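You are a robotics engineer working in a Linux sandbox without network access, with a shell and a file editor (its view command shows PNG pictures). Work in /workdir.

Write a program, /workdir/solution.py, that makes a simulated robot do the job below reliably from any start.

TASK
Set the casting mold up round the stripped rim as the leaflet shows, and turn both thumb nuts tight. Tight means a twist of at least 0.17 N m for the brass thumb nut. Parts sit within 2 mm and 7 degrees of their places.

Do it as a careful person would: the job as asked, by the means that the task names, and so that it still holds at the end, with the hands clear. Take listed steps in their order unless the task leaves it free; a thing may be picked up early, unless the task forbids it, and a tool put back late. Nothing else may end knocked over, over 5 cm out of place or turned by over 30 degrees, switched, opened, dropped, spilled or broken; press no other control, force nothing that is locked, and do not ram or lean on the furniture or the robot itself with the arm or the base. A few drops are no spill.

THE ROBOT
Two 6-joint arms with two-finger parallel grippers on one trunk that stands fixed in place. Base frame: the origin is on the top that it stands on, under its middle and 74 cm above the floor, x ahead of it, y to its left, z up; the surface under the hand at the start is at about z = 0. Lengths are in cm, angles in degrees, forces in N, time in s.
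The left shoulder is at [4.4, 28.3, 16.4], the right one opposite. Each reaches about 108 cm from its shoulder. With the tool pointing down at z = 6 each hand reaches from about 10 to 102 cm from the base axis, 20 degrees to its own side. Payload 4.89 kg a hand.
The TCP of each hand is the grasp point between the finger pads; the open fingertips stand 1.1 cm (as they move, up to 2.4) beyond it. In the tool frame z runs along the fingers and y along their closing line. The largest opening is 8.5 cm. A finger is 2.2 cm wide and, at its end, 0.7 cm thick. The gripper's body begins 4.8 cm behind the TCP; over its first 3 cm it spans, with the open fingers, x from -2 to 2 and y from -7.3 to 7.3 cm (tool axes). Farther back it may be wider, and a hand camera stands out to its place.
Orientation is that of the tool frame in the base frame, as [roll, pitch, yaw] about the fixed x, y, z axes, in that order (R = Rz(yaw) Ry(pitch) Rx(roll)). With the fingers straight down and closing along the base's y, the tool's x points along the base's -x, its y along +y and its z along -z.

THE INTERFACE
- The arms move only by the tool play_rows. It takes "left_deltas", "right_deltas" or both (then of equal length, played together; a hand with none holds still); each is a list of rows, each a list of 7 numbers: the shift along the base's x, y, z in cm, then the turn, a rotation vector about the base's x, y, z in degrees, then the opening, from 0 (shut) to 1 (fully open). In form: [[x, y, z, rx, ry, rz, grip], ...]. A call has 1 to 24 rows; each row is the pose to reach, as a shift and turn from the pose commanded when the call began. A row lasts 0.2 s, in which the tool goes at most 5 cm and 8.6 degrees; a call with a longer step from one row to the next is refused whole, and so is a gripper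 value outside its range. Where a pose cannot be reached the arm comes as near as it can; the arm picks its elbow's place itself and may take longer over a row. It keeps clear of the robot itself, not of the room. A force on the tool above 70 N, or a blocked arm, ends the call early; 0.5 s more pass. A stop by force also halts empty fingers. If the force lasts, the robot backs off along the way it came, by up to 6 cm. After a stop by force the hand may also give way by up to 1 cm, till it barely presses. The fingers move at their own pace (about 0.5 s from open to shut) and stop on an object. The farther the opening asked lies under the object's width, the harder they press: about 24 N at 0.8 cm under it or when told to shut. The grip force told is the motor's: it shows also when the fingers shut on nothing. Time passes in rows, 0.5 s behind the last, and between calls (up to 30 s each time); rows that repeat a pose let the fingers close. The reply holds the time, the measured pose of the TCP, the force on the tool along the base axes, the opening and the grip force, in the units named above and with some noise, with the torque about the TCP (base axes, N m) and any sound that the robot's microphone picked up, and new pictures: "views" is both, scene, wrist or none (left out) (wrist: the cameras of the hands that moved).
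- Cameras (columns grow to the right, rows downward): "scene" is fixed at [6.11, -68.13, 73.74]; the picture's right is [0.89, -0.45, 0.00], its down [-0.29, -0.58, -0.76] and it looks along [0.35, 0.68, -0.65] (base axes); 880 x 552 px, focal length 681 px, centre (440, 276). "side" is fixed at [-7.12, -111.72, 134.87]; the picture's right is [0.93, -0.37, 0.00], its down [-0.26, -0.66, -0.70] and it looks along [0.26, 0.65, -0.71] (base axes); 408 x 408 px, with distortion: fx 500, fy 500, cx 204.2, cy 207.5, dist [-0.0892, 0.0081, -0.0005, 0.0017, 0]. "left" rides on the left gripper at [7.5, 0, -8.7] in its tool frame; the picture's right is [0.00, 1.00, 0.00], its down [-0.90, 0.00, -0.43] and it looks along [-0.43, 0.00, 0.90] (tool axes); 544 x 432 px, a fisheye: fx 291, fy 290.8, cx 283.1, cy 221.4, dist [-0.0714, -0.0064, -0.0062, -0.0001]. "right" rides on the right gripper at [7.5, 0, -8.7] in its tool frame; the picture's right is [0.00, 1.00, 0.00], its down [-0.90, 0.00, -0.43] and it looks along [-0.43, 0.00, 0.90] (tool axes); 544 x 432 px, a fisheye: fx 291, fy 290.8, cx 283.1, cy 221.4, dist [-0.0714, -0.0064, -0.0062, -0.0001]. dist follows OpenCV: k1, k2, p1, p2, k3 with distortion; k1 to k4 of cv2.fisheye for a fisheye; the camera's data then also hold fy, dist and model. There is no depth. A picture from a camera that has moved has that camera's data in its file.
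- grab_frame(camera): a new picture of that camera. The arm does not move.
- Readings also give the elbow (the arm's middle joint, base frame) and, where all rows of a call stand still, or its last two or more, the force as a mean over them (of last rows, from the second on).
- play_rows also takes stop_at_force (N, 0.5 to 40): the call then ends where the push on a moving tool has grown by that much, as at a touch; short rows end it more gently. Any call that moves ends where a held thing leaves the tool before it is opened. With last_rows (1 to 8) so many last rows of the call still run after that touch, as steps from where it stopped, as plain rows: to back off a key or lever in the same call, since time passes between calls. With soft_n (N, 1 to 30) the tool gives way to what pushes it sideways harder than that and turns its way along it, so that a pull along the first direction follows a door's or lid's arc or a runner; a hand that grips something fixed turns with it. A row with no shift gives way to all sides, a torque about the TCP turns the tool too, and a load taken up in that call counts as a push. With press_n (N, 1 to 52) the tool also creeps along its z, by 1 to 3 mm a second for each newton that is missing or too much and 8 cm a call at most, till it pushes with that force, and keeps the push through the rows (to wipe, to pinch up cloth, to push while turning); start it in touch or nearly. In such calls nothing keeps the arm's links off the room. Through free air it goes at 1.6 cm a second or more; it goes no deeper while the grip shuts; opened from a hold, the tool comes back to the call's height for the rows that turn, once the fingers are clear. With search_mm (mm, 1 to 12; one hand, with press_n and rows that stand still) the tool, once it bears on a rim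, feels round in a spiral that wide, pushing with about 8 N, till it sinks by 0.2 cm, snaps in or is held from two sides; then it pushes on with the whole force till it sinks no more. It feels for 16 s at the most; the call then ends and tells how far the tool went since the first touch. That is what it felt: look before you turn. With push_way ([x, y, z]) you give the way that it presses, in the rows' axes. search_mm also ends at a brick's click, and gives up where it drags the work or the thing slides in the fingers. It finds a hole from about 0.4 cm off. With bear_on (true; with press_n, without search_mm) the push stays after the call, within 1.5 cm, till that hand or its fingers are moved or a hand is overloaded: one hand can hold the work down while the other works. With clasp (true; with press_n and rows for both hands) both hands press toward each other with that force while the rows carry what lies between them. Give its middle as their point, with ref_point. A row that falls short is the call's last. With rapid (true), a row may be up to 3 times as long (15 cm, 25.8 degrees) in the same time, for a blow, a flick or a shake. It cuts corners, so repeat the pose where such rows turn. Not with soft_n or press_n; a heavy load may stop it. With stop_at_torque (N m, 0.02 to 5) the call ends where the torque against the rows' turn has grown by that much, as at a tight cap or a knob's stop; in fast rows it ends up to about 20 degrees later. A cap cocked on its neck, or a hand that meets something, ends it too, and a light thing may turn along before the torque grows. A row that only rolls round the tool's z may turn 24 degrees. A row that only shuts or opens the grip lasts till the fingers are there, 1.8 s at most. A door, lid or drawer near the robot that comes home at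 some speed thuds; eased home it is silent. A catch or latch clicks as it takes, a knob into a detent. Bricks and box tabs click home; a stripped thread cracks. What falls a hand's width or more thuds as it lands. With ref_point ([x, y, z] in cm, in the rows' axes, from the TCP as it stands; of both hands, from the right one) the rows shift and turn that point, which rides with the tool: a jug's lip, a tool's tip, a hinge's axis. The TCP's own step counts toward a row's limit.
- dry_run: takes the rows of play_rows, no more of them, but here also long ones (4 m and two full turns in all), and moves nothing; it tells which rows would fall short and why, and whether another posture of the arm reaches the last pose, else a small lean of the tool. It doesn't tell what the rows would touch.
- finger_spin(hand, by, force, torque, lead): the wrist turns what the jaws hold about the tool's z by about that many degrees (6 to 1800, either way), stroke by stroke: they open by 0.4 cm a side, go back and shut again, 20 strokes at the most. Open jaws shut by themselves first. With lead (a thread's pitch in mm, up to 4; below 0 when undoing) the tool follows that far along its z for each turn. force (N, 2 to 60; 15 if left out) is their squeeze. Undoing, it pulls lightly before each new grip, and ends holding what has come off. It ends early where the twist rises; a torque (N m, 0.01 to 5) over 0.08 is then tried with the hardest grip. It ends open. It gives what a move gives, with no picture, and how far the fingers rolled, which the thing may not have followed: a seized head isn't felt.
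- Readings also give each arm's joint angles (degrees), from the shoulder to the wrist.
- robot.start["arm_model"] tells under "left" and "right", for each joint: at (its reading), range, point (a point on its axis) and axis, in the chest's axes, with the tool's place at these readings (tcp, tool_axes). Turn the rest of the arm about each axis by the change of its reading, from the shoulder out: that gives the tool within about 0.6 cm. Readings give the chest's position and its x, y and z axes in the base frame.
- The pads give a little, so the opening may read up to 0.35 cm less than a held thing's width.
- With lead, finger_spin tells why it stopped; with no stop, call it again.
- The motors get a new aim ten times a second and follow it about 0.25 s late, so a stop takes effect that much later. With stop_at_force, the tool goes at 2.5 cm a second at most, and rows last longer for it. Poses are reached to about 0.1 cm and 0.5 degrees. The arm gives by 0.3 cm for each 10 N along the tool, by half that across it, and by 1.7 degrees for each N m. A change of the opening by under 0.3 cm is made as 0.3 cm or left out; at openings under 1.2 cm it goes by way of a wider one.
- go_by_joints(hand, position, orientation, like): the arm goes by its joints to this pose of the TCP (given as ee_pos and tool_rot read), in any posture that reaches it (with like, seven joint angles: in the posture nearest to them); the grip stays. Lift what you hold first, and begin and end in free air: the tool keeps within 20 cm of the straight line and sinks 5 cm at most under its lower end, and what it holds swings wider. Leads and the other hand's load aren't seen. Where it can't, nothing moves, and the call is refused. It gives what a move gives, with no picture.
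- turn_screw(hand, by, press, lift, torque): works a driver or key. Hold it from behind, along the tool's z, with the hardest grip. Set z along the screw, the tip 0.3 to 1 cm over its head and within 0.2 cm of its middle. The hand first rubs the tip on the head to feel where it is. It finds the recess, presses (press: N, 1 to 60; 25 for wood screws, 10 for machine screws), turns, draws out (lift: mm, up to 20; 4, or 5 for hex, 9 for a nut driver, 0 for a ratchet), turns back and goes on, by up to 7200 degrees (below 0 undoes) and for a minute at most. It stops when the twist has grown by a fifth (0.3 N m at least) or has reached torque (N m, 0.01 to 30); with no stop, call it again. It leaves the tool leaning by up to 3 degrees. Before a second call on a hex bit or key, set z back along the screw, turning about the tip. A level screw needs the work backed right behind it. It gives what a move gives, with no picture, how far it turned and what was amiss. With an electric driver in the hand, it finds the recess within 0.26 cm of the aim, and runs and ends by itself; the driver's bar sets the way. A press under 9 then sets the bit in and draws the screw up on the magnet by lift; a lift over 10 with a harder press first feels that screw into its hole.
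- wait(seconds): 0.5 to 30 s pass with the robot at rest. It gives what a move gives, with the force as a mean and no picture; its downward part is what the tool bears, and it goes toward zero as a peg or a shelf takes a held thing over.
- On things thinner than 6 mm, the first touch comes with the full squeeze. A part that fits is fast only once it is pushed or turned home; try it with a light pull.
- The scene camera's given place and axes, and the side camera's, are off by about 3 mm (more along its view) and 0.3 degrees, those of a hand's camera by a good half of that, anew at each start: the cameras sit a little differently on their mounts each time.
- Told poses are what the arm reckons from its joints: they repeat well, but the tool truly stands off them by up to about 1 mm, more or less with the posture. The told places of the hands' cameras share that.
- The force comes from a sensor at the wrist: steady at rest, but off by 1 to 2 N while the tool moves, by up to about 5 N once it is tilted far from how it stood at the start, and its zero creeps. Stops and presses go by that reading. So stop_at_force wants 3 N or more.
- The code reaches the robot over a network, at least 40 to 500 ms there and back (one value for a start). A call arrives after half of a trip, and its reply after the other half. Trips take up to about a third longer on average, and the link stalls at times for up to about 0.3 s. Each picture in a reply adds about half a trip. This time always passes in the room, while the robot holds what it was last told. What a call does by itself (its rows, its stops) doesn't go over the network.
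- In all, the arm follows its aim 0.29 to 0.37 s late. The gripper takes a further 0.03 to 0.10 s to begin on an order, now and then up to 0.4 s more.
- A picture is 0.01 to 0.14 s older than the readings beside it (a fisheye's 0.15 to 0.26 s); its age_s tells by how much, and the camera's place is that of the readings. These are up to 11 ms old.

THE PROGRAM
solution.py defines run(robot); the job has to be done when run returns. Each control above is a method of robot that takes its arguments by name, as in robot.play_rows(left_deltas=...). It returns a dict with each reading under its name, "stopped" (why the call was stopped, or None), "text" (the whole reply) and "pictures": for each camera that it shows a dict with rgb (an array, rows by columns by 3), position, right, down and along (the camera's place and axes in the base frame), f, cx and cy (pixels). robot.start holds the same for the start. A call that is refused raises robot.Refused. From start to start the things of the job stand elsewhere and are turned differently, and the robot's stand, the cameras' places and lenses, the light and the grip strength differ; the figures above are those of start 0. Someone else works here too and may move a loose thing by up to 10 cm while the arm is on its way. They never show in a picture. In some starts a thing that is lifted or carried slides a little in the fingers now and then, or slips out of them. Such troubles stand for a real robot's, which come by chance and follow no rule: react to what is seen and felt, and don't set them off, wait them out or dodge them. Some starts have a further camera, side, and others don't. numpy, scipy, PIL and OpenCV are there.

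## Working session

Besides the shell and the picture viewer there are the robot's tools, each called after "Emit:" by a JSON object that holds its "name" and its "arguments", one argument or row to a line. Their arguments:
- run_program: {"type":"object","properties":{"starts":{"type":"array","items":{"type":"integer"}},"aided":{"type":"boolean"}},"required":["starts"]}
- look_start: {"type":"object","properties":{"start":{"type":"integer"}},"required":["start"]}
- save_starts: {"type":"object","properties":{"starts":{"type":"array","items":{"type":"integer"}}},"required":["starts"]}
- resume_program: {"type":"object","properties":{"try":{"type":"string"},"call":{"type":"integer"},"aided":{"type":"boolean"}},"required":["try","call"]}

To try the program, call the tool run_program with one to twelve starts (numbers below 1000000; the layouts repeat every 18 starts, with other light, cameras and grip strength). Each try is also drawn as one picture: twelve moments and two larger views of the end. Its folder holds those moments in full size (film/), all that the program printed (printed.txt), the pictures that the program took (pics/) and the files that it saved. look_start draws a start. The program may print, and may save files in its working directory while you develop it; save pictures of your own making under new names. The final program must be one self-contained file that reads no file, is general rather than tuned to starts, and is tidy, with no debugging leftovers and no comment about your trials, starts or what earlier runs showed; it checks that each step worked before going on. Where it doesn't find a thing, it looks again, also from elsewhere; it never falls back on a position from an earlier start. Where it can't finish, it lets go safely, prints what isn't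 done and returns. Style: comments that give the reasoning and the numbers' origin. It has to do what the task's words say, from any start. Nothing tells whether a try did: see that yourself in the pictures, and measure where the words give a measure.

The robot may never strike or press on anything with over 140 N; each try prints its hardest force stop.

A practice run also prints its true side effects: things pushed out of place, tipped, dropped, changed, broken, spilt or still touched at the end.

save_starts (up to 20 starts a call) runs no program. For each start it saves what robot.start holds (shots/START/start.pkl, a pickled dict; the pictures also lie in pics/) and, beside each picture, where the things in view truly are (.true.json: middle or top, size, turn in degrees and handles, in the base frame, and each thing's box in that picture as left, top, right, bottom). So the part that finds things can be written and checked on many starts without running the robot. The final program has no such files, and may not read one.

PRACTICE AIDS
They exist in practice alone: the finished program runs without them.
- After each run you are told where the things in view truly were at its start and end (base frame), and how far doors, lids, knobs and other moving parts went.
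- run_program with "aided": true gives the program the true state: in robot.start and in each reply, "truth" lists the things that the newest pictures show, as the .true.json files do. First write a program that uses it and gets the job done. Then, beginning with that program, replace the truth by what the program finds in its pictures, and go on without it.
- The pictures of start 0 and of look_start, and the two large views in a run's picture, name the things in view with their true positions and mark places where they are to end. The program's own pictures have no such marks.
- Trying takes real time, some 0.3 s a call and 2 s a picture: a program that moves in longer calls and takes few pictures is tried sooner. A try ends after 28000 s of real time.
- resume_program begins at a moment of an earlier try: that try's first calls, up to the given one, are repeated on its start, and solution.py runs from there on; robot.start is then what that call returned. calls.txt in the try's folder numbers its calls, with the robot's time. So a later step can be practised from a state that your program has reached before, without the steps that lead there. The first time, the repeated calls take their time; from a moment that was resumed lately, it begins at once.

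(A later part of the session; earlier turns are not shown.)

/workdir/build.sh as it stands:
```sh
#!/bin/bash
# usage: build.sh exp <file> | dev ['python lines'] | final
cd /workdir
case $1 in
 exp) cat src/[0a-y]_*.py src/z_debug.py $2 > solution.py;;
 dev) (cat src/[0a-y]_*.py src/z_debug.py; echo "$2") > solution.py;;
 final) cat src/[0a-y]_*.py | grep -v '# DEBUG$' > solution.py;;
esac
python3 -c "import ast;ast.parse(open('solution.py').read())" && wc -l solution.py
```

```bash
cd /workdir; ./build.sh dev 'CONFIG.update(state="/workdir/runs/028_start55/state_015.pkl",last=1,limit=800)'
```

```text
2067 solution.py
```

Emit:
{"name": "resume_program", "arguments": {
  "try": "028_start55",
  "call": 40,
  "aided": true
}}

```text
start 55: the program ran to its end; ended at 356 s after 253 calls; force stops 0; side effects: none; picture: runs/032_start55/film.png
truly, at the start (base frame, cm): green pattern plate middle [44.6, 23.7, 1.5], turned -20.0 degrees; stripped master rim middle [19.4, 13.4, 1.5], turned -151.0 degrees; red pouring cone middle [11.7, -0.8, 1.6], turned 49.0 degrees; yellow register dome middle [16.2, -2.3, 0.8], turned 102.0 degrees; yellow register dome middle [21.6, -6.2, 1.4], turned -152.0 degrees; long mold wall middle [32.0, 22.5, 3.2], turned -90.0 degrees; short mold wall middle [25.2, 22.5, 3.2], turned -90.0 degrees; long mold wall middle [35.4, 22.5, 3.2], turned -90.0 degrees; short mold wall middle [28.6, 22.5, 3.2], turned -90.0 degrees; black clamp frame middle [38.4, -22.6, 1.0], turned -106.0 degrees; brass thumb nut middle [29.2, -12.4, 1.3], turned 124.0 degrees; brass thumb nut middle [25.4, -29.6, 1.3], turned -66.0 degrees; casting mold leaflet middle [60.9, -4.0, 13.9], turned -90.0 degrees; blue project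 board middle [44.8, -4.0, 0.3], turned -90.0 degrees; mold base middle [38.3, -4.0, 4.4], turned -90.0 degrees; teal club t-shirt middle [30.5, 49.1, 4.1], its own corners (two of the hem, then the upper outer ends) [[16.9, 53.5, 0.2], [30.5, 50.9, 0.1], [21.9, 41.4, 0.3], [23.5, 57.0, 0.1]], the middle of its top edge [44.4, 48.2, 0.9], 13% lying open
truly, at the end (base frame, cm): green pattern plate middle [38.3, -4.0, 2.7], turned -90.0 degrees; stripped master rim middle [19.4, 13.4, 1.5], turned -151.0 degrees; red pouring cone middle [11.7, -0.8, 1.6], turned 49.0 degrees; yellow register dome middle [16.2, -2.3, 0.8], turned 102.0 degrees; yellow register dome middle [21.6, -6.2, 1.4], turned -152.0 degrees; long mold wall middle [32.0, 22.5, 3.2], turned -90.0 degrees; short mold wall middle [25.2, 22.5, 3.2], turned -90.0 degrees; long mold wall middle [35.4, 22.5, 3.2], turned -90.0 degrees; short mold wall middle [28.6, 22.5, 3.2], turned -90.0 degrees; black clamp frame middle [38.4, -22.6, 1.0], turned -106.0 degrees; brass thumb nut middle [29.2, -12.4, 1.3], turned 124.0 degrees; brass thumb nut middle [25.4, -29.6, 1.3], turned -66.0 degrees; blue project board middle [44.8, -4.0, 0.3], turned -90.0 degrees; mold base middle [38.3, -4.0, 4.4], turned -90.0 degrees; casting mold leaflet middle [60.9, -4.0, 13.9], turned -90.0 degrees; slotted wall stand middle [30.3, 22.5, 1.3], turned -90.0 degrees
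truly, parts that move: brown carton back wall turns from 90 (shut) to 0 (open) degrees: 178 at the start, 178 to 178 on the way, 178 at the end; brown carton back bottom flap turns from 90 (shut) to 0 (open) degrees: 0 at the start, 0 to 0 on the way, 0 at the end
plate: the left hand: stopped in row 9 (left hand): the held thing left the tool; the commanded pose is now the measured one
STOPPED BY DEBUG LIMIT
```

```bash
cd /workdir && cut -c1-200 runs/032_start55/log.txt | head -70
```

```text
== 0 plate clock None view 0 cpu 0
  base 1 (38.31 -4.05 0.59 | -0.0 -0.0 -90.1) 0.82
  find 1 PLATE guesses 18 ['1.26/0.80free t50', '1.26/0.79free t50', '1.25/0.78free t50']
  base 4 (38.31 -4.06 0.58 | 0.0 -0.0 -90.1) 0.88
  find 4 PLATE guesses 32 ['1.20/0.72free t50', '1.20/0.72free t50', '1.20/0.72free t50']
  part (43.24 3.93 2.74 | -49.7 -0.2 -22.6) over seat inf
  grip left (45.53 1.36 5.53 | 139.3 -7.2 163.6) width 1.2 1.2 [0.9 4.  1.5] up [0. 1. 0.]
  put down (24.77 1.45 3.55 | 90.0 -0.0 157.6) tool (27.88 0.82 6.64 | -180.0 -9.6 157.6) picky False
  touched at -0.03 1.2 [0.1 0.3 0.4]
== 0 plate clock 209.9 view 6 cpu 33
  find 7 PLATE guesses 34 ['1.18/0.65 t90', '1.18/0.65 t90', '1.18/0.65 t90']
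  part (24.79 1.40 3.55 | -90.0 -0.0 -22.8) over seat inf
  grip left (23.66 2.52 7.31 | -179.7 35.4 157.6) width 1.2 1.2 [ 1.2 -0.1 -0.7] up [1. 0. 0.]
  put down (23.77 2.45 5.55 | -112.8 -90.0 0.0) tool (27.47 1.54 7.02 | -180.0 -54.6 157.2) picky True
  touched at -0.01 1.2 [-0.7  1.6  1.3]
== 0 plate clock 250.3 view 9 cpu 41
  find 10 PLATE guesses 4 ['1.50/0.89 t0', '1.40/0.88free t0']
  find 13 PLATE guesses 2 ['1.38/0.78 t0', '1.29/0.79free t1']
  part (18.73 1.88 0.55 | 0.0 0.0 -20.1) over seat inf
  grip left (19.79 1.55 2.92 | -179.9 0.0 159.7) width 5.9 5.92 [-0.2  0.7  0.8] up [0. 0. 1.]
  put down (23.00 4.00 0.60 | -0.0 0.0 -20.1) tool (24.05 3.62 2.97 | -180.0 0.0 159.9) picky True
  touched at -0.04 5.92 [0.2 0.3 0.5]
== 0 plate clock 287.4 view 15 cpu 44
  find 16 PLATE guesses 2 ['1.38/0.80 t0', '1.28/0.79free t1']
  part (22.98 4.03 0.53 | 0.1 0.0 -20.1) over seat inf
  grip left (22.94 4.04 2.74 | -179.9 0.0 160.0) width 5.9 5.92 [-0.2  0.4 -0.2] up None
plate: the left hand: stopped in row 9 (left hand): the held thing left the tool; the commanded pose is now the measured one
== 0 plate clock 306.6 view 18 cpu 44
  find 19 PLATE guesses 4 ['1.51/0.93 t0', '1.41/0.92free t1']
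  find 22 PLATE guesses 2 ['1.35/0.76 t0', '1.26/0.77free t1']
  part (27.00 1.91 0.51 | 0.0 0.0 -38.3) over seat inf
  grip left (26.98 1.91 2.73 | 180.0 0.1 142.0) width 5.9 5.92 [-0.2  0.7  1.2] up None
  in hand 25 [-0.03  0.04 -0.01] tilt 0.5 ['149/221', '98/228', '85/230', '83/230']
  base 25 (38.35 -4.08 0.59 | 0.0 -0.1 -90.1) 0.82
  down [-0.03  0.01  0.06] short -0.06 (38.33 -4.06 3.94 | 179.9 0.1 89.9)
== 0 plate clock 347.6 view 25 cpu 46
  base 26 (38.33 -4.06 0.58 | 0.0 -0.0 -90.1) 0.86
  find 26 PLATE guesses 2 ['1.42/0.83 t0', '1.42/0.82 t0']
  part (38.34 -4.04 1.71 | 0.3 0.1 -90.1) over seat 0.07
STOPPED BY DEBUG LIMIT
```

```bash
cd /workdir; python3 dev/undefined.py | grep -v "unused local"; ./build.sh dev 'CONFIG.update(limit=3000,cut=(0.05,1.0),drops={62:[0,7,8],63:[0,5,9],64:[3,7,8],65:[4,8,9],66:[0,6,7],67:[2,7,11],68:[5,6,8],69:[0,8,9]})'
```

```text
unused globals: []
unused methods: []
long lines: []
2067 solution.py
```

Emit:
{"name": "run_program", "arguments": {
  "starts": [62,63,64,65,66,67,68,69],
  "aided": true
}}

```text
start 62: the program ran to its end; ended at 1546 s after 587 calls; force stops 0; side effects: none; picture: runs/033_start62/film.png
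truly, at the start (base frame, cm): green pattern plate middle [41.8, 25.2, 1.5], turned -94.0 degrees; stripped master rim middle [20.0, 17.4, 1.5], turned 66.0 degrees; red pouring cone middle [28.7, -24.9, 2.2], turned 82.0 degrees; yellow register dome middle [31.9, 7.2, 1.4], turned 80.0 degrees; yellow register dome middle [20.3, 3.6, 1.4], turned -89.0 degrees; long mold wall middle [32.0, 22.5, 3.2], turned -90.0 degrees; short mold wall middle [25.2, 22.5, 3.2], turned -90.0 degrees; long mold wall middle [35.4, 22.5, 3.2], turned -90.0 degrees; short mold wall middle [28.6, 22.5, 3.2], turned -90.0 degrees; black clamp frame middle [40.4, -30.6, 1.0], turned 171.0 degrees; brass thumb nut middle [33.3, -15.2, 1.3], turned -180.0 degrees; brass thumb nut middle [21.2, -7.4, 1.3], turned 123.0 degrees; casting mold leaflet middle [60.9, -4.0, 13.9], turned -90.0 degrees; blue project board middle [44.8, -4.0, 0.3], turned -90.0 degrees; mold base middle [38.3, -4.0, 4.4], turned -90.0 degrees; slotted wall stand middle [30.3, 22.5, 1.3], turned -90.0 degrees
truly, at the end (base frame, cm): green pattern plate middle [38.0, -3.8, 2.7], turned -90.0 degrees; stripped master rim middle [38.0, -3.4, 3.9], turned 85.0 degrees; red pouring cone middle [38.0, -6.8, 4.6], turned 133.0 degrees; yellow register dome middle [39.8, -0.6, 3.8], turned -140.0 degrees; yellow register dome middle [36.2, -0.6, 3.8], turned -13.0 degrees; long mold wall middle [34.6, -3.8, 4.0], turned -90.0 degrees; short mold wall middle [37.8, -9.1, 4.0], turned 179.0 degrees; long mold wall middle [41.2, -3.8, 4.0], turned -90.0 degrees; short mold wall middle [37.9, 1.5, 4.0], turned 0.0 degrees; black clamp frame middle [37.9, -3.8, 6.6], turned -90.0 degrees; brass thumb nut middle [37.9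, 3.3, 7.7], turned -16.0 degrees; brass thumb nut middle [37.9, -10.7, 7.7], turned 68.0 degrees; teal club t-shirt middle [30.5, 49.1, 4.1], its own corners (two of the hem, then the upper outer ends) [[16.9, 53.5, 0.2], [30.5, 50.9, 0.1], [21.9, 41.4, 0.3], [23.5, 57.0, 0.1]], the middle of its top edge [44.4, 48.2, 0.9], 13% lying open; shipping label middle [25.5, -48.0, 7.5], turned -90.0 degrees; label feeder middle [28.1, -48.0, 3.8], turned -90.0 degrees; carton leaflet middle [52.9, -77.0, 13.3], turned -90.0 degrees
truly, parts that move: brown carton back wall turns from 90 (shut) to 0 (open) degrees: 178 at the start, 178 to 178 on the way, 178 at the end; brown carton back bottom flap turns from 90 (shut) to 0 (open) degrees: 0 at the start, 0 to 0 on the way, 0 at the end; brown carton left top flap turns from 90 (shut) to 0 (open) degrees: 0 at the start, 0 to 0 on the way, 0 at the end
plate: dropped on purpose
long wall: dropped on purpose
long wall: the fingers didn't get it
long wall: dropped on purpose
long wall: the fingers didn't get it
The mold is set up and both nuts are tight.

start 63: the program ran to its end; ended at 1238 s after 436 calls; force stops 0; side effects: none; picture: runs/033_start63/film.png
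truly, at the start (base frame, cm): green pattern plate middle [43.0, 11.7, 1.5], turned -117.0 degrees; stripped master rim middle [13.3, 8.2, 0.9], turned -158.0 degrees; red pouring cone middle [20.6, -26.9, 2.2], turned -60.0 degrees; yellow register dome middle [19.3, -19.3, 1.4], turned -46.0 degrees; yellow register dome middle [13.8, 0.5, 0.8], turned 128.0 degrees; long mold wall middle [32.0, 17.5, 3.2], turned -90.0 degrees; short mold wall middle [25.2, 17.5, 3.2], turned -90.0 degrees; long mold wall middle [35.4, 17.5, 3.2], turned -90.0 degrees; short mold wall middle [28.6, 17.5, 3.2], turned -90.0 degrees; black clamp frame middle [42.8, -32.0, 1.0], turned -90.0 degrees; brass thumb nut middle [26.5, -33.1, 1.3], turned 19.0 degrees; brass thumb nut middle [26.4, -3.9, 1.3], turned 64.0 degrees; casting mold leaflet middle [60.9, -9.0, 13.9], turned -90.0 degrees; slotted wall stand middle [30.3, 17.5, 1.3], turned -90.0 degrees; blue project board middle [44.8, -9.0, 0.3], turned -90.0 degrees; mold base middle [38.3, -9.0, 4.4], turned -90.0 degrees
truly, at the end (base frame, cm): green pattern plate middle [38.1, -8.9, 2.7], turned -90.0 degrees; stripped master rim middle [38.1, -8.5, 3.9], turned 113.0 degrees; red pouring cone middle [38.1, -12.0, 4.6], turned -31.0 degrees; yellow register dome middle [39.9, -5.7, 3.8], turned 134.0 degrees; yellow register dome middle [36.3, -5.7, 3.8], turned 30.0 degrees; long mold wall middle [34.9, -8.8, 4.0], turned -90.0 degrees; short mold wall middle [38.2, -14.2, 4.0], turned 180.0 degrees; long mold wall middle [41.5, -8.8, 4.0], turned -90.0 degrees; short mold wall middle [38.2, -3.6, 4.0], turned -180.0 degrees; black clamp frame middle [38.2, -8.9, 6.6], turned -90.0 degrees; brass thumb nut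 middle [38.2, -15.9, 7.7], turned -14.0 degrees; brass thumb nut middle [38.2, -1.9, 7.7], turned -145.0 degrees; teal club t-shirt middle [30.5, 44.1, 4.1], its own corners (two of the hem, then the upper outer ends) [[16.9, 48.5, 0.2], [30.5, 45.9, 0.1], [21.9, 36.4, 0.3], [23.5, 52.0, 0.1]], the middle of its top edge [44.4, 43.2, 0.9], 13% lying open; shipping label middle [25.5, -53.0, 7.5], turned -90.0 degrees; label feeder middle [28.1, -53.0, 3.8], turned -90.0 degrees; casting mold leaflet middle [60.9, -9.0, 13.9], turned -90.0 degrees
truly, parts that move: brown carton back top flap turns from 90 (shut) to 0 (open) degrees: 0 at the start, 0 to 0 on the way, 0 at the end; brown carton back bottom flap turns from 90 (shut) to 0 (open) degrees: 0 at the start, 0 to 0 on the way, 0 at the end; brown carton front bottom flap turns from 90 (shut) to 0 (open) degrees: 0 at the start, 0 to 0 on the way, 0 at the end; brown carton left top flap turns from 90 (shut) to 0 (open) degrees: 0 at the start, 0 to 0 on the way, 0 at the end; brown carton left bottom flap turns from 90 (shut) to 0 (open) degrees: 0 at the start, 0 to 0 on the way, 0 at the end
plate: dropped on purpose
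rim: the left hand: stopped in row 6 (left hand): the held thing left the tool; the commanded pose is now the measured one
short wall: dropped on purpose
frame: dropped on purpose
frame: the left hand: stopped in row 11 (left hand): the held thing left the tool; the commanded pose is now the measured one
The mold is set up and both nuts are tight.

start 64: the program ran to its end; ended at 1904 s after 659 calls; force stops 0; side effects: none; picture: runs/033_start64/film.png
truly, at the start (base frame, cm): green pattern plate middle [46.7, 24.1, 1.5], turned 63.0 degrees; stripped master rim middle [29.6, 5.8, 1.5], turned -169.0 degrees; red pouring cone middle [20.6, 14.4, 2.2], turned -154.0 degrees; yellow register dome middle [24.1, 3.0, 1.4], turned -176.0 degrees; yellow register dome middle [28.4, -2.8, 1.4], turned -116.0 degrees; long mold wall middle [32.0, 22.5, 3.2], turned -90.0 degrees; short mold wall middle [25.2, 22.5, 3.2], turned -90.0 degrees; long mold wall middle [35.4, 22.5, 3.2], turned -90.0 degrees; short mold wall middle [28.6, 22.5, 3.2], turned -90.0 degrees; black clamp frame middle [40.4, -26.5, 1.0], turned 3.0 degrees; brass thumb nut middle [22.6, -12.2, 1.3], turned -161.0 degrees; brass thumb nut middle [22.7, -30.0, 1.3], turned -123.0 degrees; casting mold leaflet middle [60.9, -4.0, 13.9], turned -90.0 degrees; teal club t-shirt middle [30.5, 49.1, 4.1], its own corners (two of the hem, then the upper outer ends) [[16.9, 53.5, 0.2], [30.5, 50.9, 0.1], [21.9, 41.4, 0.3], [23.5, 57.0, 0.1]], the middle of its top edge [44.4, 48.2, 0.9], 13% lying open; blue project board middle [44.8, -4.0, 0.3], turned -90.0 degrees; mold base middle [38.3, -4.0, 4.4], turned -90.0 degrees
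truly, at the end (base frame, cm): green pattern plate middle [38.2, -3.8, 2.7], turned -89.0 degrees; stripped master rim middle [38.2, -3.4, 3.9], turned 105.0 degrees; red pouring cone middle [38.2, -7.0, 4.6], turned 50.0 degrees; yellow register dome middle [36.3, -0.7, 3.8], turned -110.0 degrees; yellow register dome middle [39.9, -0.6, 3.8], turned -110.0 degrees; long mold wall middle [34.9, -3.9, 4.0], turned 91.0 degrees; short mold wall middle [38.1, 1.4, 4.0], turned 1.0 degrees; long mold wall middle [41.4, -3.8, 4.0], turned 90.0 degrees; short mold wall middle [38.2, -9.1, 4.0], turned -179.0 degrees; black clamp frame middle [38.2, -3.9, 6.6], turned 91.0 degrees; brass thumb nut middle [38.0, 3.2, 7.7], turned -138.0 degrees; brass thumb nut middle [38.2, -10.8, 7.7], turned -172.0 degrees; teal club t-shirt middle [30.5, 49.1, 4.1], its own corners (two of the hem, then the upper outer ends) [[16.9, 53.5, 0.2], [30.5, 50.9, 0.1], [21.9, 41.4, 0.3], [23.5, 57.0, 0.1]], the middle of its top edge [44.4, 48.2, 0.9], 13% lying open; shipping label middle [25.5, -48.0, 7.5], turned -90.0 degrees; label feeder middle [28.1, -48.0, 3.8], turned -90.0 degrees; carton leaflet middle [52.9, -77.0, 13.3], turned -90.0 degrees
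truly, parts that move: brown carton back wall turns from 90 (shut) to 0 (open) degrees: 178 at the start, 178 to 178 on the way, 178 at the end; brown carton left wall turns from 90 (shut) to 0 (open) degrees: 2 at the start, 2 to 2 on the way, 2 at the end; brown carton back bottom flap turns from 90 (shut) to 0 (open) degrees: 0 at the start, 0 to 0 on the way, 0 at the end; brown carton left top flap turns from 90 (shut) to 0 (open) degrees: 0 at the start, 0 to 0 on the way, 0 at the end
rim: dropped on purpose
short wall: the fingers didn't get it
short wall: a finger met something on the way down
long wall: dropped on purpose
long wall: it slipped out of the fingers
long wall: the fingers didn't get it
long wall: it slipped out of the fingers
long wall: dropped on purpose
The mold is set up and both nuts are tight.

start 65: the program ran to its end; ended at 1236 s after 458 calls; force stops 0; side effects: none; picture: runs/033_start65/film.png
truly, at the start (base frame, cm): green pattern plate middle [44.4, 18.5, 1.5], turned 113.0 degrees; stripped master rim middle [19.4, 1.2, 1.5], turned -70.0 degrees; red pouring cone middle [29.9, 12.2, 2.2], turned 133.0 degrees; yellow register dome middle [29.7, 6.3, 1.4], turned -16.0 degrees; yellow register dome middle [11.8, 0.2, 0.8], turned 174.0 degrees; long mold wall middle [32.0, 22.5, 3.2], turned -90.0 degrees; short mold wall middle [25.2, 22.5, 3.2], turned -90.0 degrees; long mold wall middle [35.4, 22.5, 3.2], turned -90.0 degrees; short mold wall middle [28.6, 22.5, 3.2], turned -90.0 degrees; black clamp frame middle [42.8, -27.0, 1.0], turned -90.0 degrees; brass thumb nut middle [19.0, 7.6, 1.3], turned -165.0 degrees; brass thumb nut middle [30.7, -17.9, 1.3], turned -120.0 degrees;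 casting mold leaflet middle [60.9, -4.0, 13.9], turned -90.0 degrees; blue project board middle [44.8, -4.0, 0.3], turned -90.0 degrees; mold base middle [38.3, -4.0, 4.4], turned -90.0 degrees; teal club t-shirt middle [30.5, 49.1, 4.1], its own corners (two of the hem, then the upper outer ends) [[16.9, 53.5, 0.2], [30.5, 50.9, 0.1], [21.9, 41.4, 0.3], [23.5, 57.0, 0.1]], the middle of its top edge [44.4, 48.2, 0.9], 13% lying open
truly, at the end (base frame, cm): green pattern plate middle [38.1, -3.9, 2.7], turned -89.0 degrees; stripped master rim middle [38.0, -3.6, 3.9], turned -35.0 degrees; red pouring cone middle [38.1, -7.1, 4.6], turned 167.0 degrees; yellow register dome middle [39.9, -0.7, 3.8], turned -14.0 degrees; yellow register dome middle [36.2, -0.8, 3.8], turned -98.0 degrees; long mold wall middle [34.8, -3.9, 4.0], turned -89.0 degrees; short mold wall middle [38.1, -9.2, 4.0], turned -179.0 degrees; long mold wall middle [41.4, -3.9, 4.0], turned -90.0 degrees; short mold wall middle [38.0, 1.4, 4.0], turned 1.0 degrees; black clamp frame middle [38.1, -3.8, 6.6], turned -90.0 degrees; brass thumb nut middle [38.0, 3.1, 7.7], turned -12.0 degrees; brass thumb nut middle [38.2, -10.9, 7.7], turned -179.0 degrees; teal club t-shirt middle [30.5, 49.1, 4.1], its own corners (two of the hem, then the upper outer ends) [[16.9, 53.5, 0.2], [30.5, 50.9, 0.1], [21.9, 41.4, 0.3], [23.5, 57.0, 0.1]], the middle of its top edge [44.4, 48.2, 0.9], 13% lying open; shipping label middle [25.5, -48.0, 7.5], turned -90.0 degrees; label feeder middle [28.1, -48.0, 3.8], turned -90.0 degrees; carton leaflet middle [52.9, -77.0, 13.3], turned -90.0 degrees
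truly, parts that move: brown carton left wall turns from 90 (shut) to 0 (open) degrees: 2 at the start, 2 to 2 on the way, 2 at the end; brown carton back wall turns from 90 (shut) to 0 (open) degrees: 178 at the start, 178 to 178 on the way, 178 at the end; brown carton back bottom flap turns from 90 (shut) to 0 (open) degrees: 0 at the start, 0 to 0 on the way, 0 at the end; brown carton left bottom flap turns from 90 (shut) to 0 (open) degrees: 0 at the start, 0 to 0 on the way, 0 at the end
cone: dropped on purpose
cone: the left hand: stopped in row 8 (left hand): the held thing left the tool; the commanded pose is now the measured one
long wall: dropped on purpose
frame: dropped on purpose
nut: it slipped out of the fingers
The mold is set up and both nuts are tight.

start 66: the program ran to its end; ended at 1196 s after 419 calls; force stops 0; side effects: none; picture: runs/033_start66/film.png
truly, at the start (base frame, cm): green pattern plate middle [44.3, 14.5, 1.5], turned -90.0 degrees; stripped master rim middle [16.9, -15.1, 1.3], turned 143.0 degrees; red pouring cone middle [25.2, -18.0, 2.2], turned 137.0 degrees; yellow register dome middle [30.5, -17.7, 1.4], turned -19.0 degrees; yellow register dome middle [24.1, -8.9, 1.4], turned -54.0 degrees; long mold wall middle [32.0, 22.5, 3.2], turned -90.0 degrees; short mold wall middle [25.2, 22.5, 3.2], turned -90.0 degrees; long mold wall middle [35.4, 22.5, 3.2], turned -90.0 degrees; short mold wall middle [28.6, 22.5, 3.2], turned -90.0 degrees; black clamp frame middle [42.8, -27.0, 1.0], turned -90.0 degrees; brass thumb nut middle [41.3, -16.3, 1.3], turned 100.0 degrees; brass thumb nut middle [18.0, -7.2, 1.3], turned -131.0 degrees; casting mold leaflet middle [60.9, -4.0, 13.9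], turned -90.0 degrees; blue project board middle [44.8, -4.0, 0.3], turned -90.0 degrees; slotted wall stand middle [30.3, 22.5, 1.3], turned -90.0 degrees; mold base middle [38.3, -4.0, 4.4], turned -90.0 degrees
truly, at the end (base frame, cm): green pattern plate middle [38.0, -3.9, 2.7], turned -92.0 degrees; stripped master rim middle [38.0, -3.5, 3.9], turned -159.0 degrees; red pouring cone middle [37.9, -7.0, 4.6], turned -177.0 degrees; yellow register dome middle [36.4, -0.6, 3.8], turned 62.0 degrees; yellow register dome middle [40.0, -0.8, 3.8], turned 93.0 degrees; long mold wall middle [34.7, -3.7, 4.0], turned -93.0 degrees; short mold wall middle [37.7, -9.2, 4.0], turned -2.0 degrees; long mold wall middle [41.3, -4.0, 4.0], turned -93.0 degrees; short mold wall middle [38.2, 1.4, 4.0], turned -3.0 degrees; black clamp frame middle [38.0, -4.0, 6.6], turned -92.0 degrees; brass thumb nut middle [38.3, 3.1, 7.7], turned -114.0 degrees; brass thumb nut middle [37.7, -10.9, 7.7], turned 168.0 degrees; teal club t-shirt middle [30.4, 49.1, 4.1], its own corners (two of the hem, then the upper outer ends) [[16.9, 53.5, 0.2], [30.5, 50.9, 0.1], [21.9, 41.4, 0.3], [23.5, 57.0, 0.1]], the middle of its top edge [44.4, 48.2, 0.9], 13% lying open; shipping label middle [25.5, -48.0, 7.5], turned -90.0 degrees; label feeder middle [28.1, -48.0, 3.8], turned -90.0 degrees; carton leaflet middle [52.9, -77.0, 13.3], turned -90.0 degrees
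truly, parts that move: brown carton back bottom flap turns from 90 (shut) to 0 (open) degrees: 0 at the start, 0 to 0 on the way, 0 at the end; brown carton back wall turns from 90 (shut) to 0 (open) degrees: 178 at the start, 178 to 178 on the way, 178 at the end; brown carton left bottom flap turns from 90 (shut) to 0 (open) degrees: 0 at the start, 0 to 0 on the way, 0 at the end
plate: dropped on purpose
short wall: dropped on purpose
long wall: dropped on purpose
The mold is set up and both nuts are tight.

start 67: the program ran to its end; ended at 1061 s after 406 calls; force stops 0; side effects: none; picture: runs/033_start67/film.png
truly, at the start (base frame, cm): green pattern plate middle [43.7, 13.8, 1.5], turned -48.0 degrees; stripped master rim middle [19.0, 20.1, 1.5], turned 13.0 degrees; red pouring cone middle [22.8, -11.8, 2.2], turned 144.0 degrees; yellow register dome middle [30.7, -16.3, 1.4], turned 67.0 degrees; yellow register dome middle [20.3, 11.3, 1.4], turned 118.0 degrees; long mold wall middle [32.0, 22.5, 3.2], turned -90.0 degrees; short mold wall middle [25.2, 22.5, 3.2], turned -90.0 degrees; long mold wall middle [35.4, 22.5, 3.2], turned -90.0 degrees; short mold wall middle [28.6, 22.5, 3.2], turned -90.0 degrees; black clamp frame middle [42.8, -27.0, 1.0], turned -90.0 degrees; brass thumb nut middle [25.6, -18.3, 1.3], turned 10.0 degrees; brass thumb nut middle [33.7, -30.2, 1.3], turned -131.0 degrees; casting mold leaflet middle [60.9, -4.0, 13.9], turned -90.0 degrees; label feeder middle [28.1, -48.0, 3.8], turned -90.0 degrees
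truly, at the end (base frame, cm): green pattern plate middle [38.2, -4.0, 2.7], turned -91.0 degrees; stripped master rim middle [38.2, -3.6, 3.9], turned -58.0 degrees; red pouring cone middle [38.2, -7.1, 4.6], turned -27.0 degrees; yellow register dome middle [40.0, -0.8, 3.8], turned -137.0 degrees; yellow register dome middle [36.4, -0.8, 3.8], turned 9.0 degrees; long mold wall middle [34.8, -4.0, 4.0], turned -91.0 degrees; short mold wall middle [38.1, -9.3, 4.0], turned -1.0 degrees; long mold wall middle [41.4, -4.0, 4.0], turned -91.0 degrees; short mold wall middle [38.2, 1.3, 4.0], turned 0.0 degrees; black clamp frame middle [38.1, -4.0, 6.6], turned -91.0 degrees; brass thumb nut middle [38.2, 3.0, 7.7], turned 160.0 degrees; brass thumb nut middle [38.1, -11.0, 7.7], turned 129.0 degrees; teal club t-shirt middle [30.4, 49.1, 4.1], its own corners (two of the hem, then the upper outer ends) [[16.9, 53.5, 0.2], [30.5, 50.9, 0.1], [21.9, 41.4, 0.3], [23.5, 57.0, 0.1]], the middle of its top edge [44.4, 48.2, 0.9], 13% lying open; shipping label middle [25.5, -48.0, 7.5], turned -90.0 degrees; label feeder middle [28.1, -48.0, 3.8], turned -90.0 degrees; carton leaflet middle [52.9, -77.0, 13.3], turned -90.0 degrees
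truly, parts that move: brown carton back bottom flap turns from 90 (shut) to 0 (open) degrees: 0 at the start, 0 to 0 on the way, 0 at the end; brown carton back wall turns from 90 (shut) to 0 (open) degrees: 178 at the start, 178 to 178 on the way, 178 at the end; brown carton front bottom flap turns from 90 (shut) to 0 (open) degrees: 0 at the start, 0 to 0 on the way, 0 at the end; brown carton left bottom flap turns from 90 (shut) to 0 (open) degrees: 0 at the start, 0 to 0 on the way, 0 at the end; brown carton left top flap turns from 90 (shut) to 0 (open) degrees: 0 at the start, 0 to 0 on the way, 0 at the end
dome: dropped on purpose
long wall: dropped on purpose
nut: dropped on purpose
The mold is set up and both nuts are tight.

start 68: the program ran to its end; ended at 1215 s after 406 calls; force stops 0; side effects: none; picture: runs/033_start68/film.png
truly, at the start (base frame, cm): green pattern plate middle [44.3, 28.5, 1.5], turned -52.0 degrees; stripped master rim middle [18.0, 11.5, 1.5], turned -87.0 degrees; red pouring cone middle [16.3, 3.9, 1.6], turned 177.0 degrees; yellow register dome middle [20.3, -23.6, 1.4], turned 175.0 degrees; yellow register dome middle [29.5, -15.3, 1.4], turned 6.0 degrees; long mold wall middle [32.0, 22.5, 3.2], turned -90.0 degrees; short mold wall middle [25.2, 22.5, 3.2], turned -90.0 degrees; long mold wall middle [35.4, 22.5, 3.2], turned -90.0 degrees; short mold wall middle [28.6, 22.5, 3.2], turned -90.0 degrees; black clamp frame middle [41.5, -29.5, 1.0], turned 95.0 degrees; brass thumb nut middle [23.5, 3.1, 1.3], turned -70.0 degrees; brass thumb nut middle [19.5, -27.8, 1.3], turned -96.0 degrees; casting mold leaflet middle [60.9, -4.0, 13.9], turned -90.0 degrees; blue project board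 middle [44.8, -4.0, 0.3], turned -90.0 degrees; mold base middle [38.3, -4.0, 4.4], turned -90.0 degrees; slotted wall stand middle [30.3, 22.5, 1.3], turned -90.0 degrees
truly, at the end (base frame, cm): green pattern plate middle [38.2, -4.0, 2.7], turned -89.0 degrees; stripped master rim middle [38.2, -3.6, 3.9], turned -62.0 degrees; red pouring cone middle [38.3, -7.1, 4.6], turned 45.0 degrees; yellow register dome middle [36.4, -0.8, 3.8], turned -97.0 degrees; yellow register dome middle [40.0, -0.7, 3.8], turned 172.0 degrees; long mold wall middle [34.9, -4.0, 4.0], turned -89.0 degrees; short mold wall middle [38.2, -9.2, 4.0], turned -179.0 degrees; long mold wall middle [41.5, -3.9, 4.0], turned -89.0 degrees; short mold wall middle [38.0, 1.4, 4.0], turned 1.0 degrees; black clamp frame middle [38.2, -3.9, 6.6], turned 91.0 degrees; brass thumb nut middle [38.0, 3.1, 7.7], turned 78.0 degrees; brass thumb nut middle [38.3, -10.9, 7.7], turned -138.0 degrees; teal club t-shirt middle [30.5, 49.1, 4.1], its own corners (two of the hem, then the upper outer ends) [[16.9, 53.5, 0.2], [30.5, 50.9, 0.1], [21.9, 41.4, 0.3], [23.5, 57.0, 0.1]], the middle of its top edge [44.4, 48.2, 0.9], 13% lying open; shipping label middle [25.5, -48.0, 7.5], turned -90.0 degrees; label feeder middle [28.1, -48.0, 3.8], turned -90.0 degrees; carton leaflet middle [52.9, -77.0, 13.3], turned -90.0 degrees
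truly, parts that move: brown carton back bottom flap turns from 90 (shut) to 0 (open) degrees: 0 at the start, 0 to 0 on the way, 0 at the end; brown carton back wall turns from 90 (shut) to 0 (open) degrees: 178 at the start, 178 to 178 on the way, 178 at the end; brown carton front bottom flap turns from 90 (shut) to 0 (open) degrees: 0 at the start, 0 to 0 on the way, 0 at the end; brown carton left top flap turns from 90 (shut) to 0 (open) degrees: 0 at the start, 0 to 0 on the way, 0 at the end
short wall: dropped on purpose
short wall: dropped on purpose
long wall: dropped on purpose
The mold is set up and both nuts are tight.

start 69: the program ran to its end; ended at 1184 s after 509 calls; force stops 0; side effects: none; picture: runs/033_start69/film.png
truly, at the start (base frame, cm): green pattern plate middle [43.3, 10.8, 1.5], turned 19.0 degrees; stripped master rim middle [29.4, -10.2, 1.5], turned 124.0 degrees; red pouring cone middle [16.1, 0.5, 1.0], turned 79.0 degrees; yellow register dome middle [32.6, 13.7, 1.4], turned -127.0 degrees; yellow register dome middle [20.7, -12.3, 1.4], turned -132.0 degrees; long mold wall middle [32.0, 22.5, 3.2], turned -90.0 degrees; short mold wall middle [25.2, 22.5, 3.2], turned -90.0 degrees; long mold wall middle [35.4, 22.5, 3.2], turned -90.0 degrees; short mold wall middle [28.6, 22.5, 3.2], turned -90.0 degrees; black clamp frame middle [42.8, -27.0, 1.0], turned -90.0 degrees; brass thumb nut middle [35.4, -23.3, 1.3], turned -84.0 degrees; brass thumb nut middle [34.9, -30.9, 1.3], turned 93.0 degrees; casting mold leaflet middle [60.9, -4.0, 13.9], turned -90.0 degrees; blue project board middle [44.8, -4.0, 0.3], turned -90.0 degrees; mold base middle [38.3, -4.0, 4.4], turned -90.0 degrees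; slotted wall stand middle [30.3, 22.5, 1.3], turned -90.0 degrees
truly, at the end (base frame, cm): green pattern plate middle [38.2, -3.9, 2.7], turned -89.0 degrees; stripped master rim middle [38.2, -3.5, 3.9], turned 163.0 degrees; red pouring cone middle [38.3, -7.0, 4.6], turned -44.0 degrees; yellow register dome middle [40.0, -0.7, 3.8], turned 11.0 degrees; yellow register dome middle [36.4, -0.7, 3.8], turned -48.0 degrees; long mold wall middle [34.9, -3.9, 4.0], turned -89.0 degrees; short mold wall middle [38.2, -9.3, 4.0], turned -179.0 degrees; long mold wall middle [41.5, -3.9, 4.0], turned -89.0 degrees; short mold wall middle [38.1, 1.4, 4.0], turned 1.0 degrees; black clamp frame middle [38.2, -4.0, 6.6], turned -89.0 degrees; brass thumb nut middle [38.1, 3.1, 7.7], turned 80.0 degrees; brass thumb nut middle [38.3, -10.9, 7.7], turned 33.0 degrees; teal club t-shirt middle [30.5, 49.1, 4.1], its own corners (two of the hem, then the upper outer ends) [[16.9, 53.5, 0.2], [30.5, 50.9, 0.1], [21.9, 41.4, 0.3], [23.5, 57.0, 0.1]], the middle of its top edge [44.4, 48.2, 0.9], 13% lying open; shipping label middle [25.5, -48.0, 7.5], turned -90.0 degrees; label feeder middle [28.1, -48.0, 3.8], turned -90.0 degrees; carton leaflet middle [52.9, -77.0, 13.3], turned -90.0 degrees
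truly, parts that move: brown carton back wall turns from 90 (shut) to 0 (open) degrees: 178 at the start, 178 to 178 on the way, 178 at the end; brown carton back bottom flap turns from 90 (shut) to 0 (open) degrees: 0 at the start, 0 to 0 on the way, 0 at the end; brown carton left top flap turns from 90 (shut) to 0 (open) degrees: 0 at the start, 0 to 0 on the way, 0 at the end; brown carton left bottom flap turns from 90 (shut) to 0 (open) degrees: 0 at the start, 0 to 0 on the way, 0 at the end
plate: dropped on purpose
plate: the fingers didn't get it
long wall: dropped on purpose
frame: dropped on purpose
The mold is set up and both nuts are tight.
```

```bash
cd /workdir; cat build.sh; ./build.sh final; python3 dev/undefined.py | grep -v "unused local"; wc -l solution.py; grep -n -i "debug\|CONFIG\|truth\|open(\|pickle" solution.py | head -20
```

```text
#!/bin/bash
# usage: build.sh exp <file> | dev ['python lines'] | final
cd /workdir
case $1 in
 exp) cat src/[0a-y]_*.py src/z_debug.py $2 > solution.py;;
 dev) (cat src/[0a-y]_*.py src/z_debug.py; echo "$2") > solution.py;;
 final) cat src/[0a-y]_*.py | grep -v '# DEBUG$' > solution.py;;
esac
python3 -c "import ast;ast.parse(open('solution.py').read())" && wc -l solution.py
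1955 solution.py
unused globals: ['run']
unused methods: []
long lines: []
1955 solution.py
```

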